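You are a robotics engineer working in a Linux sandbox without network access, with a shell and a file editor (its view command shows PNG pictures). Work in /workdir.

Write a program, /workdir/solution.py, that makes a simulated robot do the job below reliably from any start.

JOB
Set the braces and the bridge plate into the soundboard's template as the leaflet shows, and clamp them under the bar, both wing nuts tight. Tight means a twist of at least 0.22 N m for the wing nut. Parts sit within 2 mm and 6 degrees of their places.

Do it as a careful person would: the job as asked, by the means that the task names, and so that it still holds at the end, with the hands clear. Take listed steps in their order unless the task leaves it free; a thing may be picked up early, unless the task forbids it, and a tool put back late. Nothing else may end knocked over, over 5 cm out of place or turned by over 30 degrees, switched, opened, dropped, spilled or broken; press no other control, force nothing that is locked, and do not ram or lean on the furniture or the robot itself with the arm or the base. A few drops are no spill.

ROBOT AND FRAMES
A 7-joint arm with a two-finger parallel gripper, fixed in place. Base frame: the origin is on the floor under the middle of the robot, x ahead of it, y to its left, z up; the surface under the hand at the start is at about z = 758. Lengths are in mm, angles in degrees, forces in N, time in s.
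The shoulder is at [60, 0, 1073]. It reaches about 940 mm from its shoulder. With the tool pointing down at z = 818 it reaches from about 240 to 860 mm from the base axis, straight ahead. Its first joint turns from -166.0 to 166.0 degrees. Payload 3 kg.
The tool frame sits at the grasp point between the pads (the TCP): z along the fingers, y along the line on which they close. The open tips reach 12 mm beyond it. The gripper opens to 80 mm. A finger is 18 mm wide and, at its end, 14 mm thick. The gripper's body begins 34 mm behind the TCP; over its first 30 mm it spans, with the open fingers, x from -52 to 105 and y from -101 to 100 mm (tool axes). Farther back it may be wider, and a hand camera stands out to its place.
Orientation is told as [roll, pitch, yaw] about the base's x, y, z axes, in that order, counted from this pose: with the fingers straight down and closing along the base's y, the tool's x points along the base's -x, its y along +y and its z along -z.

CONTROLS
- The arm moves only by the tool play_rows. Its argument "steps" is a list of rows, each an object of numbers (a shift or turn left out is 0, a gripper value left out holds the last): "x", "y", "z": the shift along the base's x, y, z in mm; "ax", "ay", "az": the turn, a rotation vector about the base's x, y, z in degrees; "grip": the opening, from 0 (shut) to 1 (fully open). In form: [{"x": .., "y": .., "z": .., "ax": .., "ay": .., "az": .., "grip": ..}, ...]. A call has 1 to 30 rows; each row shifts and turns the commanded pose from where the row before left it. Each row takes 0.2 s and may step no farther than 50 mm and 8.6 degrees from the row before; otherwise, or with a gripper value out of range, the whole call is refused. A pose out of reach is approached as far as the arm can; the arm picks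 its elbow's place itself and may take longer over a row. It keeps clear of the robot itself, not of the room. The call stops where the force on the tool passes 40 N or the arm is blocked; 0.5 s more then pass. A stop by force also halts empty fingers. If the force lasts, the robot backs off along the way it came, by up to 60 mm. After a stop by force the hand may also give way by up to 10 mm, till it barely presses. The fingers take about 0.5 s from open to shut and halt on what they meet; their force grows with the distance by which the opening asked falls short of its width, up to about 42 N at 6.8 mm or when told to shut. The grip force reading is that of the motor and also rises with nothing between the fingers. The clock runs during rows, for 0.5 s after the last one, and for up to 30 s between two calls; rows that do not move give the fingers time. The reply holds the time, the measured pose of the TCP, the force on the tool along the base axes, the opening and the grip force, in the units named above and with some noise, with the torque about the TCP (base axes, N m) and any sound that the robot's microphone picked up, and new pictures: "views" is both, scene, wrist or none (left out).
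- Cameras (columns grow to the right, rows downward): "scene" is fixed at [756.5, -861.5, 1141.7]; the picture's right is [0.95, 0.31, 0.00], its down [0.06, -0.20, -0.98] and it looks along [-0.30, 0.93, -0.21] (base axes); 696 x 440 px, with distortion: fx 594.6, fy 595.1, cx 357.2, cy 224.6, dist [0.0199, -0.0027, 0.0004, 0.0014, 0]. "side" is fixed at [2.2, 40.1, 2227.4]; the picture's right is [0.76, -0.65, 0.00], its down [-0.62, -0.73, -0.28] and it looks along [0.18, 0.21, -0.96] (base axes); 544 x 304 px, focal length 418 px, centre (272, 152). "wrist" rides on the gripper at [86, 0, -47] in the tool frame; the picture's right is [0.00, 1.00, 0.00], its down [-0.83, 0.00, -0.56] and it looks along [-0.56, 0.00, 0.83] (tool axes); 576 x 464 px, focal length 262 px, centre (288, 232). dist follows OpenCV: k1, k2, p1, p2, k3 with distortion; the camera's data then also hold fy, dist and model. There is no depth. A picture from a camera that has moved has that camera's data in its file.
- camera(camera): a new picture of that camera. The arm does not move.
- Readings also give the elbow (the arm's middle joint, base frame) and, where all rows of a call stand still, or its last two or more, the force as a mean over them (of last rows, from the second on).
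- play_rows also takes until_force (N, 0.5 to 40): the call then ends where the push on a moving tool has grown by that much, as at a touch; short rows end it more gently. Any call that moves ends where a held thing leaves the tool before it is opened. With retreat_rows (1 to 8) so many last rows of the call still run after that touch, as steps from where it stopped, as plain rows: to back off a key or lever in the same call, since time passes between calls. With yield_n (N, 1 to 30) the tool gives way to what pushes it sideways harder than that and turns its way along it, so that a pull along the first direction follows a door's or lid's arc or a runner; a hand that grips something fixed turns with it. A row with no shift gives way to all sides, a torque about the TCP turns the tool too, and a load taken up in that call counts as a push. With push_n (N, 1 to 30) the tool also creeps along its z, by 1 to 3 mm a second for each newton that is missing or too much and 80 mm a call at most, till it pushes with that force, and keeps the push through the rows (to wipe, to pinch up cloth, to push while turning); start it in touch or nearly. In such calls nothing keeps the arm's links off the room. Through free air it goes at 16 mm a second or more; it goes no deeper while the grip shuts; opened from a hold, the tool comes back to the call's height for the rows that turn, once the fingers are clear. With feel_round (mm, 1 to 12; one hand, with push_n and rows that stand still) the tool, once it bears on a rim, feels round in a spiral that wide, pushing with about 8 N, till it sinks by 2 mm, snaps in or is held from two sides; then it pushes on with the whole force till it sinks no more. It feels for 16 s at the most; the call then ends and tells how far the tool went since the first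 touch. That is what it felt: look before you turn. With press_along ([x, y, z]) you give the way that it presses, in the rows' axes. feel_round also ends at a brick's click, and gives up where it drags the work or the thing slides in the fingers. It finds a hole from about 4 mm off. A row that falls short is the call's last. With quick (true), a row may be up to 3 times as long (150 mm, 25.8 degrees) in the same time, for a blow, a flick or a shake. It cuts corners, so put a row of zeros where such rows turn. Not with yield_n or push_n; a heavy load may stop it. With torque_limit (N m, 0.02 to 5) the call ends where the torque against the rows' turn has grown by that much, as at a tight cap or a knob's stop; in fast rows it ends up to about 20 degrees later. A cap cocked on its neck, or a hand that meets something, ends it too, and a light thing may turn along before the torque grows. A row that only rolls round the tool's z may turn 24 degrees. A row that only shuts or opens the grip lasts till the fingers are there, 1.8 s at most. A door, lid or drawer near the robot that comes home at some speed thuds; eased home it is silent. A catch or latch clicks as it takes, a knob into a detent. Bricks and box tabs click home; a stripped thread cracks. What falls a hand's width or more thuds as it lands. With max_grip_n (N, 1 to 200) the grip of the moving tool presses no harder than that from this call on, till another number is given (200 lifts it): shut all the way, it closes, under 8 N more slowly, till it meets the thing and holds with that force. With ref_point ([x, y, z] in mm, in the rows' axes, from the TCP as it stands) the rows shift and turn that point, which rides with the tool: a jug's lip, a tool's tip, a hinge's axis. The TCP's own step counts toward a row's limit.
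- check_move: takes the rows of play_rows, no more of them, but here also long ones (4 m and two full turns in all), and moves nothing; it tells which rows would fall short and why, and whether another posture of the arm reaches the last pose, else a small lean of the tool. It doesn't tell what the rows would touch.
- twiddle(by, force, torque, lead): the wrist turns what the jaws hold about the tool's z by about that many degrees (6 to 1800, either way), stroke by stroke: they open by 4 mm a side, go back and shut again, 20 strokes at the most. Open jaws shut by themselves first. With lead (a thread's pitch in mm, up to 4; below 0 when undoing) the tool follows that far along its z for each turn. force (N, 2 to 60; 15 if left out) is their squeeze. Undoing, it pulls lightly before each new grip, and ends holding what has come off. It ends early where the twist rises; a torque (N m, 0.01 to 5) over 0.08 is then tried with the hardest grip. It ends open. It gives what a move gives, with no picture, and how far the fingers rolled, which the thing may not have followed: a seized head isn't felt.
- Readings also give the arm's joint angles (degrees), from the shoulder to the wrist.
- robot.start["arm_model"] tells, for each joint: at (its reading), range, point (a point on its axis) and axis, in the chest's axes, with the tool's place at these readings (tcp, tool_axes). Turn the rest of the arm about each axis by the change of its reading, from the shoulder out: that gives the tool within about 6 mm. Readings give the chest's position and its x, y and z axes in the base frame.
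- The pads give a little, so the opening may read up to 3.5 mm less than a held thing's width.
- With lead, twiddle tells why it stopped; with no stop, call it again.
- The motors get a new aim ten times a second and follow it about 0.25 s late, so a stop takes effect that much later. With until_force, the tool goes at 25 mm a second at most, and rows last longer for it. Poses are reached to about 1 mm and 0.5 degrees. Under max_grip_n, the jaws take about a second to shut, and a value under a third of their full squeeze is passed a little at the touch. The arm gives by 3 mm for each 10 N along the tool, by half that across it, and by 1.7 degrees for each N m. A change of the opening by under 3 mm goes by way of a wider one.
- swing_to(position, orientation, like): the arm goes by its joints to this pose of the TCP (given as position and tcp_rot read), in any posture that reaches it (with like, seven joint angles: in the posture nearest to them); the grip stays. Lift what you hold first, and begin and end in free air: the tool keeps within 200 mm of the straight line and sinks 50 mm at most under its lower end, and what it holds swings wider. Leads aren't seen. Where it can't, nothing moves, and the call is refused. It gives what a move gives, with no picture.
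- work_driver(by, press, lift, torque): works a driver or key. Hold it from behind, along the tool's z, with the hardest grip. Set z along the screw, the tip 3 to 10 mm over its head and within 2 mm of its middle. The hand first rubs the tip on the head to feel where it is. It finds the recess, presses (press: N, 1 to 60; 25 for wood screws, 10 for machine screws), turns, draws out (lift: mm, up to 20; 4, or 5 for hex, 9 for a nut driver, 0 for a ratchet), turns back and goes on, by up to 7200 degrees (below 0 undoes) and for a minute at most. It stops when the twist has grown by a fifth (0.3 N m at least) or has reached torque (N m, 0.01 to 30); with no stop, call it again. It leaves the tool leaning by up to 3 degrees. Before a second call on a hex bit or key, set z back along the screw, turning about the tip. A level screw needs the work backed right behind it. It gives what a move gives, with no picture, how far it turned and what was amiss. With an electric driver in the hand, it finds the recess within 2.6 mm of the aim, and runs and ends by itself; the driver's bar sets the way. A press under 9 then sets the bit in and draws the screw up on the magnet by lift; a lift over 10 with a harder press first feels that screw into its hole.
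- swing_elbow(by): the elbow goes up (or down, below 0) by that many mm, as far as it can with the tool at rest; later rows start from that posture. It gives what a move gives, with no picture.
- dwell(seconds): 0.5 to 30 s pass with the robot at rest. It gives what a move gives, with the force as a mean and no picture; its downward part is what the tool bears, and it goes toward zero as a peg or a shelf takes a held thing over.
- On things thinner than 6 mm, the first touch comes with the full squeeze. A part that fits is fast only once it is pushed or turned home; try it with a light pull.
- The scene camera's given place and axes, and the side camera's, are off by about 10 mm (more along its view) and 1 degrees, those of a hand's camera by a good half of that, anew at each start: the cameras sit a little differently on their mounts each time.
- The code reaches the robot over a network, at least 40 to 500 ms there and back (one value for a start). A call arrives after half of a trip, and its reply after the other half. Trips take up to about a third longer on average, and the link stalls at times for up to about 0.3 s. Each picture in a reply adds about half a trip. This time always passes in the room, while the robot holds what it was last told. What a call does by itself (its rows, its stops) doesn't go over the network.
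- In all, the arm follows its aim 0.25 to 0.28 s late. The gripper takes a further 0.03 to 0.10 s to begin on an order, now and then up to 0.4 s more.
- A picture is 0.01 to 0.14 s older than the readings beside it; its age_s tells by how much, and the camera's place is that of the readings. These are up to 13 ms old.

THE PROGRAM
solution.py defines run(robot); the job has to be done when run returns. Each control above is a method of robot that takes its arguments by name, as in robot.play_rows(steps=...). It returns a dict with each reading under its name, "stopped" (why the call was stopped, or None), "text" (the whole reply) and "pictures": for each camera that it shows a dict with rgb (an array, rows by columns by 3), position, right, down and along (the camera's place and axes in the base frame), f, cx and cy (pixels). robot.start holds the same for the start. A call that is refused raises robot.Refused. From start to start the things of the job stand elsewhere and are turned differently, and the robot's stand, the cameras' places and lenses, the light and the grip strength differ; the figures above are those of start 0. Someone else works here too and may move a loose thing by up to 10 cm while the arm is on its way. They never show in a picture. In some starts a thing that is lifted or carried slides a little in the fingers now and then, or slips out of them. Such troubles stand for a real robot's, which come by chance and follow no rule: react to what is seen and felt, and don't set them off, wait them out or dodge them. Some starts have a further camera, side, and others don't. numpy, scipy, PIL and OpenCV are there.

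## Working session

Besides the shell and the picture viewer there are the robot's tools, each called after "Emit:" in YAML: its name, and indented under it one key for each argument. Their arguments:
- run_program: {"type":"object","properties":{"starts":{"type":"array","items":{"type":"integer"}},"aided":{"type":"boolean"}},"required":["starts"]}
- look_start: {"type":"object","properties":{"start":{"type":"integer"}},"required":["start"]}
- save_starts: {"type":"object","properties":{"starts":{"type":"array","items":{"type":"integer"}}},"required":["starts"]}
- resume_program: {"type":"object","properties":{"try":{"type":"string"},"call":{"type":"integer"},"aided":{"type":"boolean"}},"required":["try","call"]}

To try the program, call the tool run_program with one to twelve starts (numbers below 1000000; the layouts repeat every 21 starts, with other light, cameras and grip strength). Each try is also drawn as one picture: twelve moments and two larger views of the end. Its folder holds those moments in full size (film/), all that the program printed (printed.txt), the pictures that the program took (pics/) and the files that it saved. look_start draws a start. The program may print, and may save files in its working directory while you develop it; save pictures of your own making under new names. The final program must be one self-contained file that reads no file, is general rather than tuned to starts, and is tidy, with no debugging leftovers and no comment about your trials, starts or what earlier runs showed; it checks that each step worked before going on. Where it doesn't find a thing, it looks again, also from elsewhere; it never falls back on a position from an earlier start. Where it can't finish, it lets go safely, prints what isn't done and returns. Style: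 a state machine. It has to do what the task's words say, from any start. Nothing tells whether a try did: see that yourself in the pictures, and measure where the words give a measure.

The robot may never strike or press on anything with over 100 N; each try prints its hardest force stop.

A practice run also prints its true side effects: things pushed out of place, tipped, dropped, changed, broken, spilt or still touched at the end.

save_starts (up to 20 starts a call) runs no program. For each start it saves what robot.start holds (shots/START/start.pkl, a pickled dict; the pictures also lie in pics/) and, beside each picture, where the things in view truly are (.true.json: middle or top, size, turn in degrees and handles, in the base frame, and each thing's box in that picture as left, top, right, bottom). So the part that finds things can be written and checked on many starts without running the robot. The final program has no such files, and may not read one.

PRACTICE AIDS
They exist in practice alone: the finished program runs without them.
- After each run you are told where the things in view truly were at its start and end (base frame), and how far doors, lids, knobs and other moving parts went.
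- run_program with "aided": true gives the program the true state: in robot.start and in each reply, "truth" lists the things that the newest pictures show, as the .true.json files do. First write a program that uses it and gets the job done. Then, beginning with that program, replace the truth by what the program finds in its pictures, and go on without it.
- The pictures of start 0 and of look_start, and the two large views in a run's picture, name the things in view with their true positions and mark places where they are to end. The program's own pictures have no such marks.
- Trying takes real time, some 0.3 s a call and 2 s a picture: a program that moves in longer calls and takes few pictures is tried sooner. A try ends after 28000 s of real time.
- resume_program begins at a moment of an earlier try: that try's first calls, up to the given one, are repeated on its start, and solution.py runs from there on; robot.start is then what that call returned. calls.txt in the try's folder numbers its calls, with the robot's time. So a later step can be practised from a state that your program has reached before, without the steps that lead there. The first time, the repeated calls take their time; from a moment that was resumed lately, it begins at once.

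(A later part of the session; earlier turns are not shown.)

View /workdir/runs/071_start386/film.png

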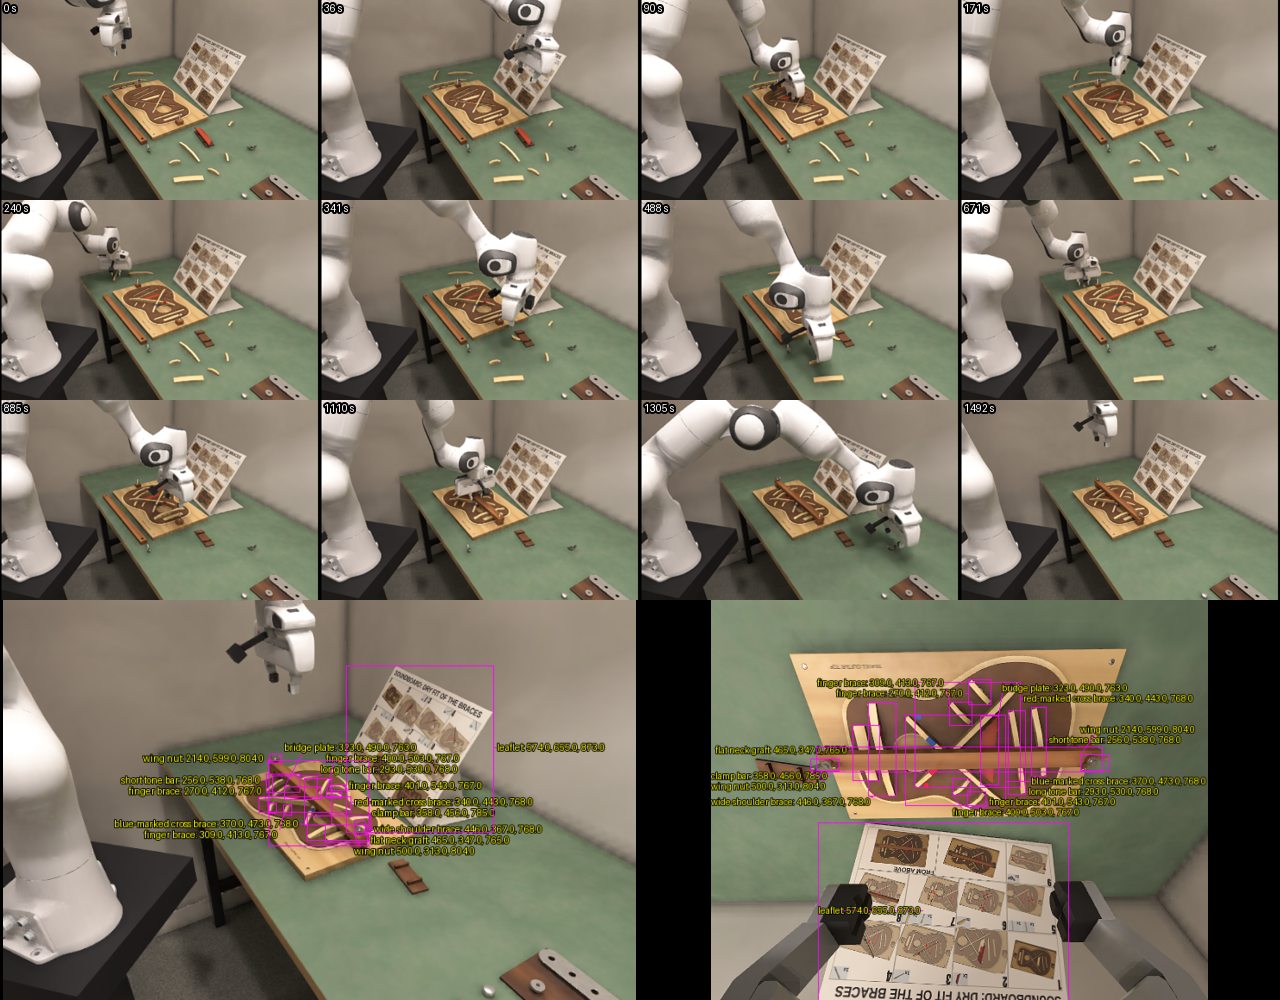

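```bash
cd /workdir && md5sum solution.py runs/071_start*/solution.py | awk '{print $1}' | sort | uniq -c; grep -nE "TIGHT|torque_limit|twiddle" solution.py; awk '/def tighten/{f=1} f{print; n++} n>60{exit}' solution.py; tail -22 runs/071_start389/calls.txt | cut -c1-260; echo; grep -ciE "not done" runs/071_start*/printed.txt
```

```text
     11 620c0d368b062d6a705797e5ad926f4c
1741:TIGHT = 0.4
2285:            tight = (arm.play(screw(arm.aim, axis, turn, turn * THREAD_PITCH / 360, pace), torque_limit=0.2)
2302:            if arm.reading['torque'][2] > TIGHT - 0.05 and arm.twist() > TIGHT:
    def tighten(self, axis, angle):
        """Turns on in small steps, by an angle at most. Tells whether the nut is tight."""
        arm = self.arm
        for tool in screw(arm.aim, axis, max(angle, 3), 0, 3):
            if arm.reading['torque'][2] > TIGHT - 0.05 and arm.twist() > TIGHT:
                return True
            arm.follow([tool])
        return False

    # ------------------------------------------------------------------------ trouble and end

    def clear_hand(self):
        """Sets what the hand holds down where it came from, and lifts the empty hand."""
        arm = self.arm
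        if self.hold is not None and arm.gap > self.grasp.width - 3.6:
            kind, room = self.part.kind, self.bench.room()
            ways = [place @ self.hold for place in (self.sources[kind], *clearings(kind, room))]
            back = next((tool for tool in ways if within_reach(tool, arm.shoulder) and
                         room.admits(tool, finger_points(self.grasp.gap), 1)), ways[0])
            self.travel(raised(back, 15))
            arm.lower(back[2, 3] - 4, 3)
            self.let_go()
        elif self.hold is not None:
            self.trail = last_stretch(self.trail, self.held.pose)
        elif arm.gap > 1:
            arm.set_gap(arm.gap + 2 * RELEASE_SLACK)
        self.hold = None
        if self.bench:
            arm.rise_to(130)

    def recover(self):
        had_part = self.hold is not None
        self.clear_hand()
        if self.bench is None:
            self.arm.adopt(np.eye(4), self.arm.stated_mount)
            return self.find_board
        self.arm.unwind(hand_pose(*PARKING_POSE))
        if self.slack_nuts:
            return self.run_nut_down
        near_first = self.steps[0][0] is NUT
        return self.search if self.trail and (had_part or self.setbacks % 2 == near_first) else self.survey

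    def finish(self):
        try:
            self.clear_hand()
        except Trouble:
            self.arm.lower(TIP, 3, 5)
            self.arm.set_gap(self.arm.gap + 2 * RELEASE_SLACK)
            self.hold = None
        if self.bench:
            self.travel(hand_pose(*PARKING_POSE), FULL_GAP)


def run(robot):
    Job(robot).run()
501 1085.7 s play_rows
502 1087.5 s play_rows
503 1091.4 s play_rows
504 1092.9 s swing_elbow
505 1095.6 s play_rows
506 1096.8 s play_rows
507 1098.4 s play_rows
508 1099.7 s play_rows
509 1100.8 s play_rows
510 1102.7 s play_rows
511 1104.0 s play_rows
512 1105.1 s play_rows
513 1106.2 s play_rows
514 1107.4 s play_rows
515 1108.5 s play_rows
516 1109.6 s play_rows
517 1110.9 s play_rows
518 1112.6 s play_rows
519 1114.0 s play_rows
520 1115.2 s play_rows
521 1118.7 s play_rows
522 1119.9 s swing_elbow

runs/071_start383/printed.txt:0
runs/071_start384/printed.txt:0
runs/071_start385/printed.txt:0
runs/071_start386/printed.txt:0
runs/071_start387/printed.txt:0
runs/071_start388/printed.txt:0
runs/071_start389/printed.txt:0
runs/071_start390/printed.txt:0
runs/071_start391/printed.txt:0
runs/071_start392/printed.txt:0
```

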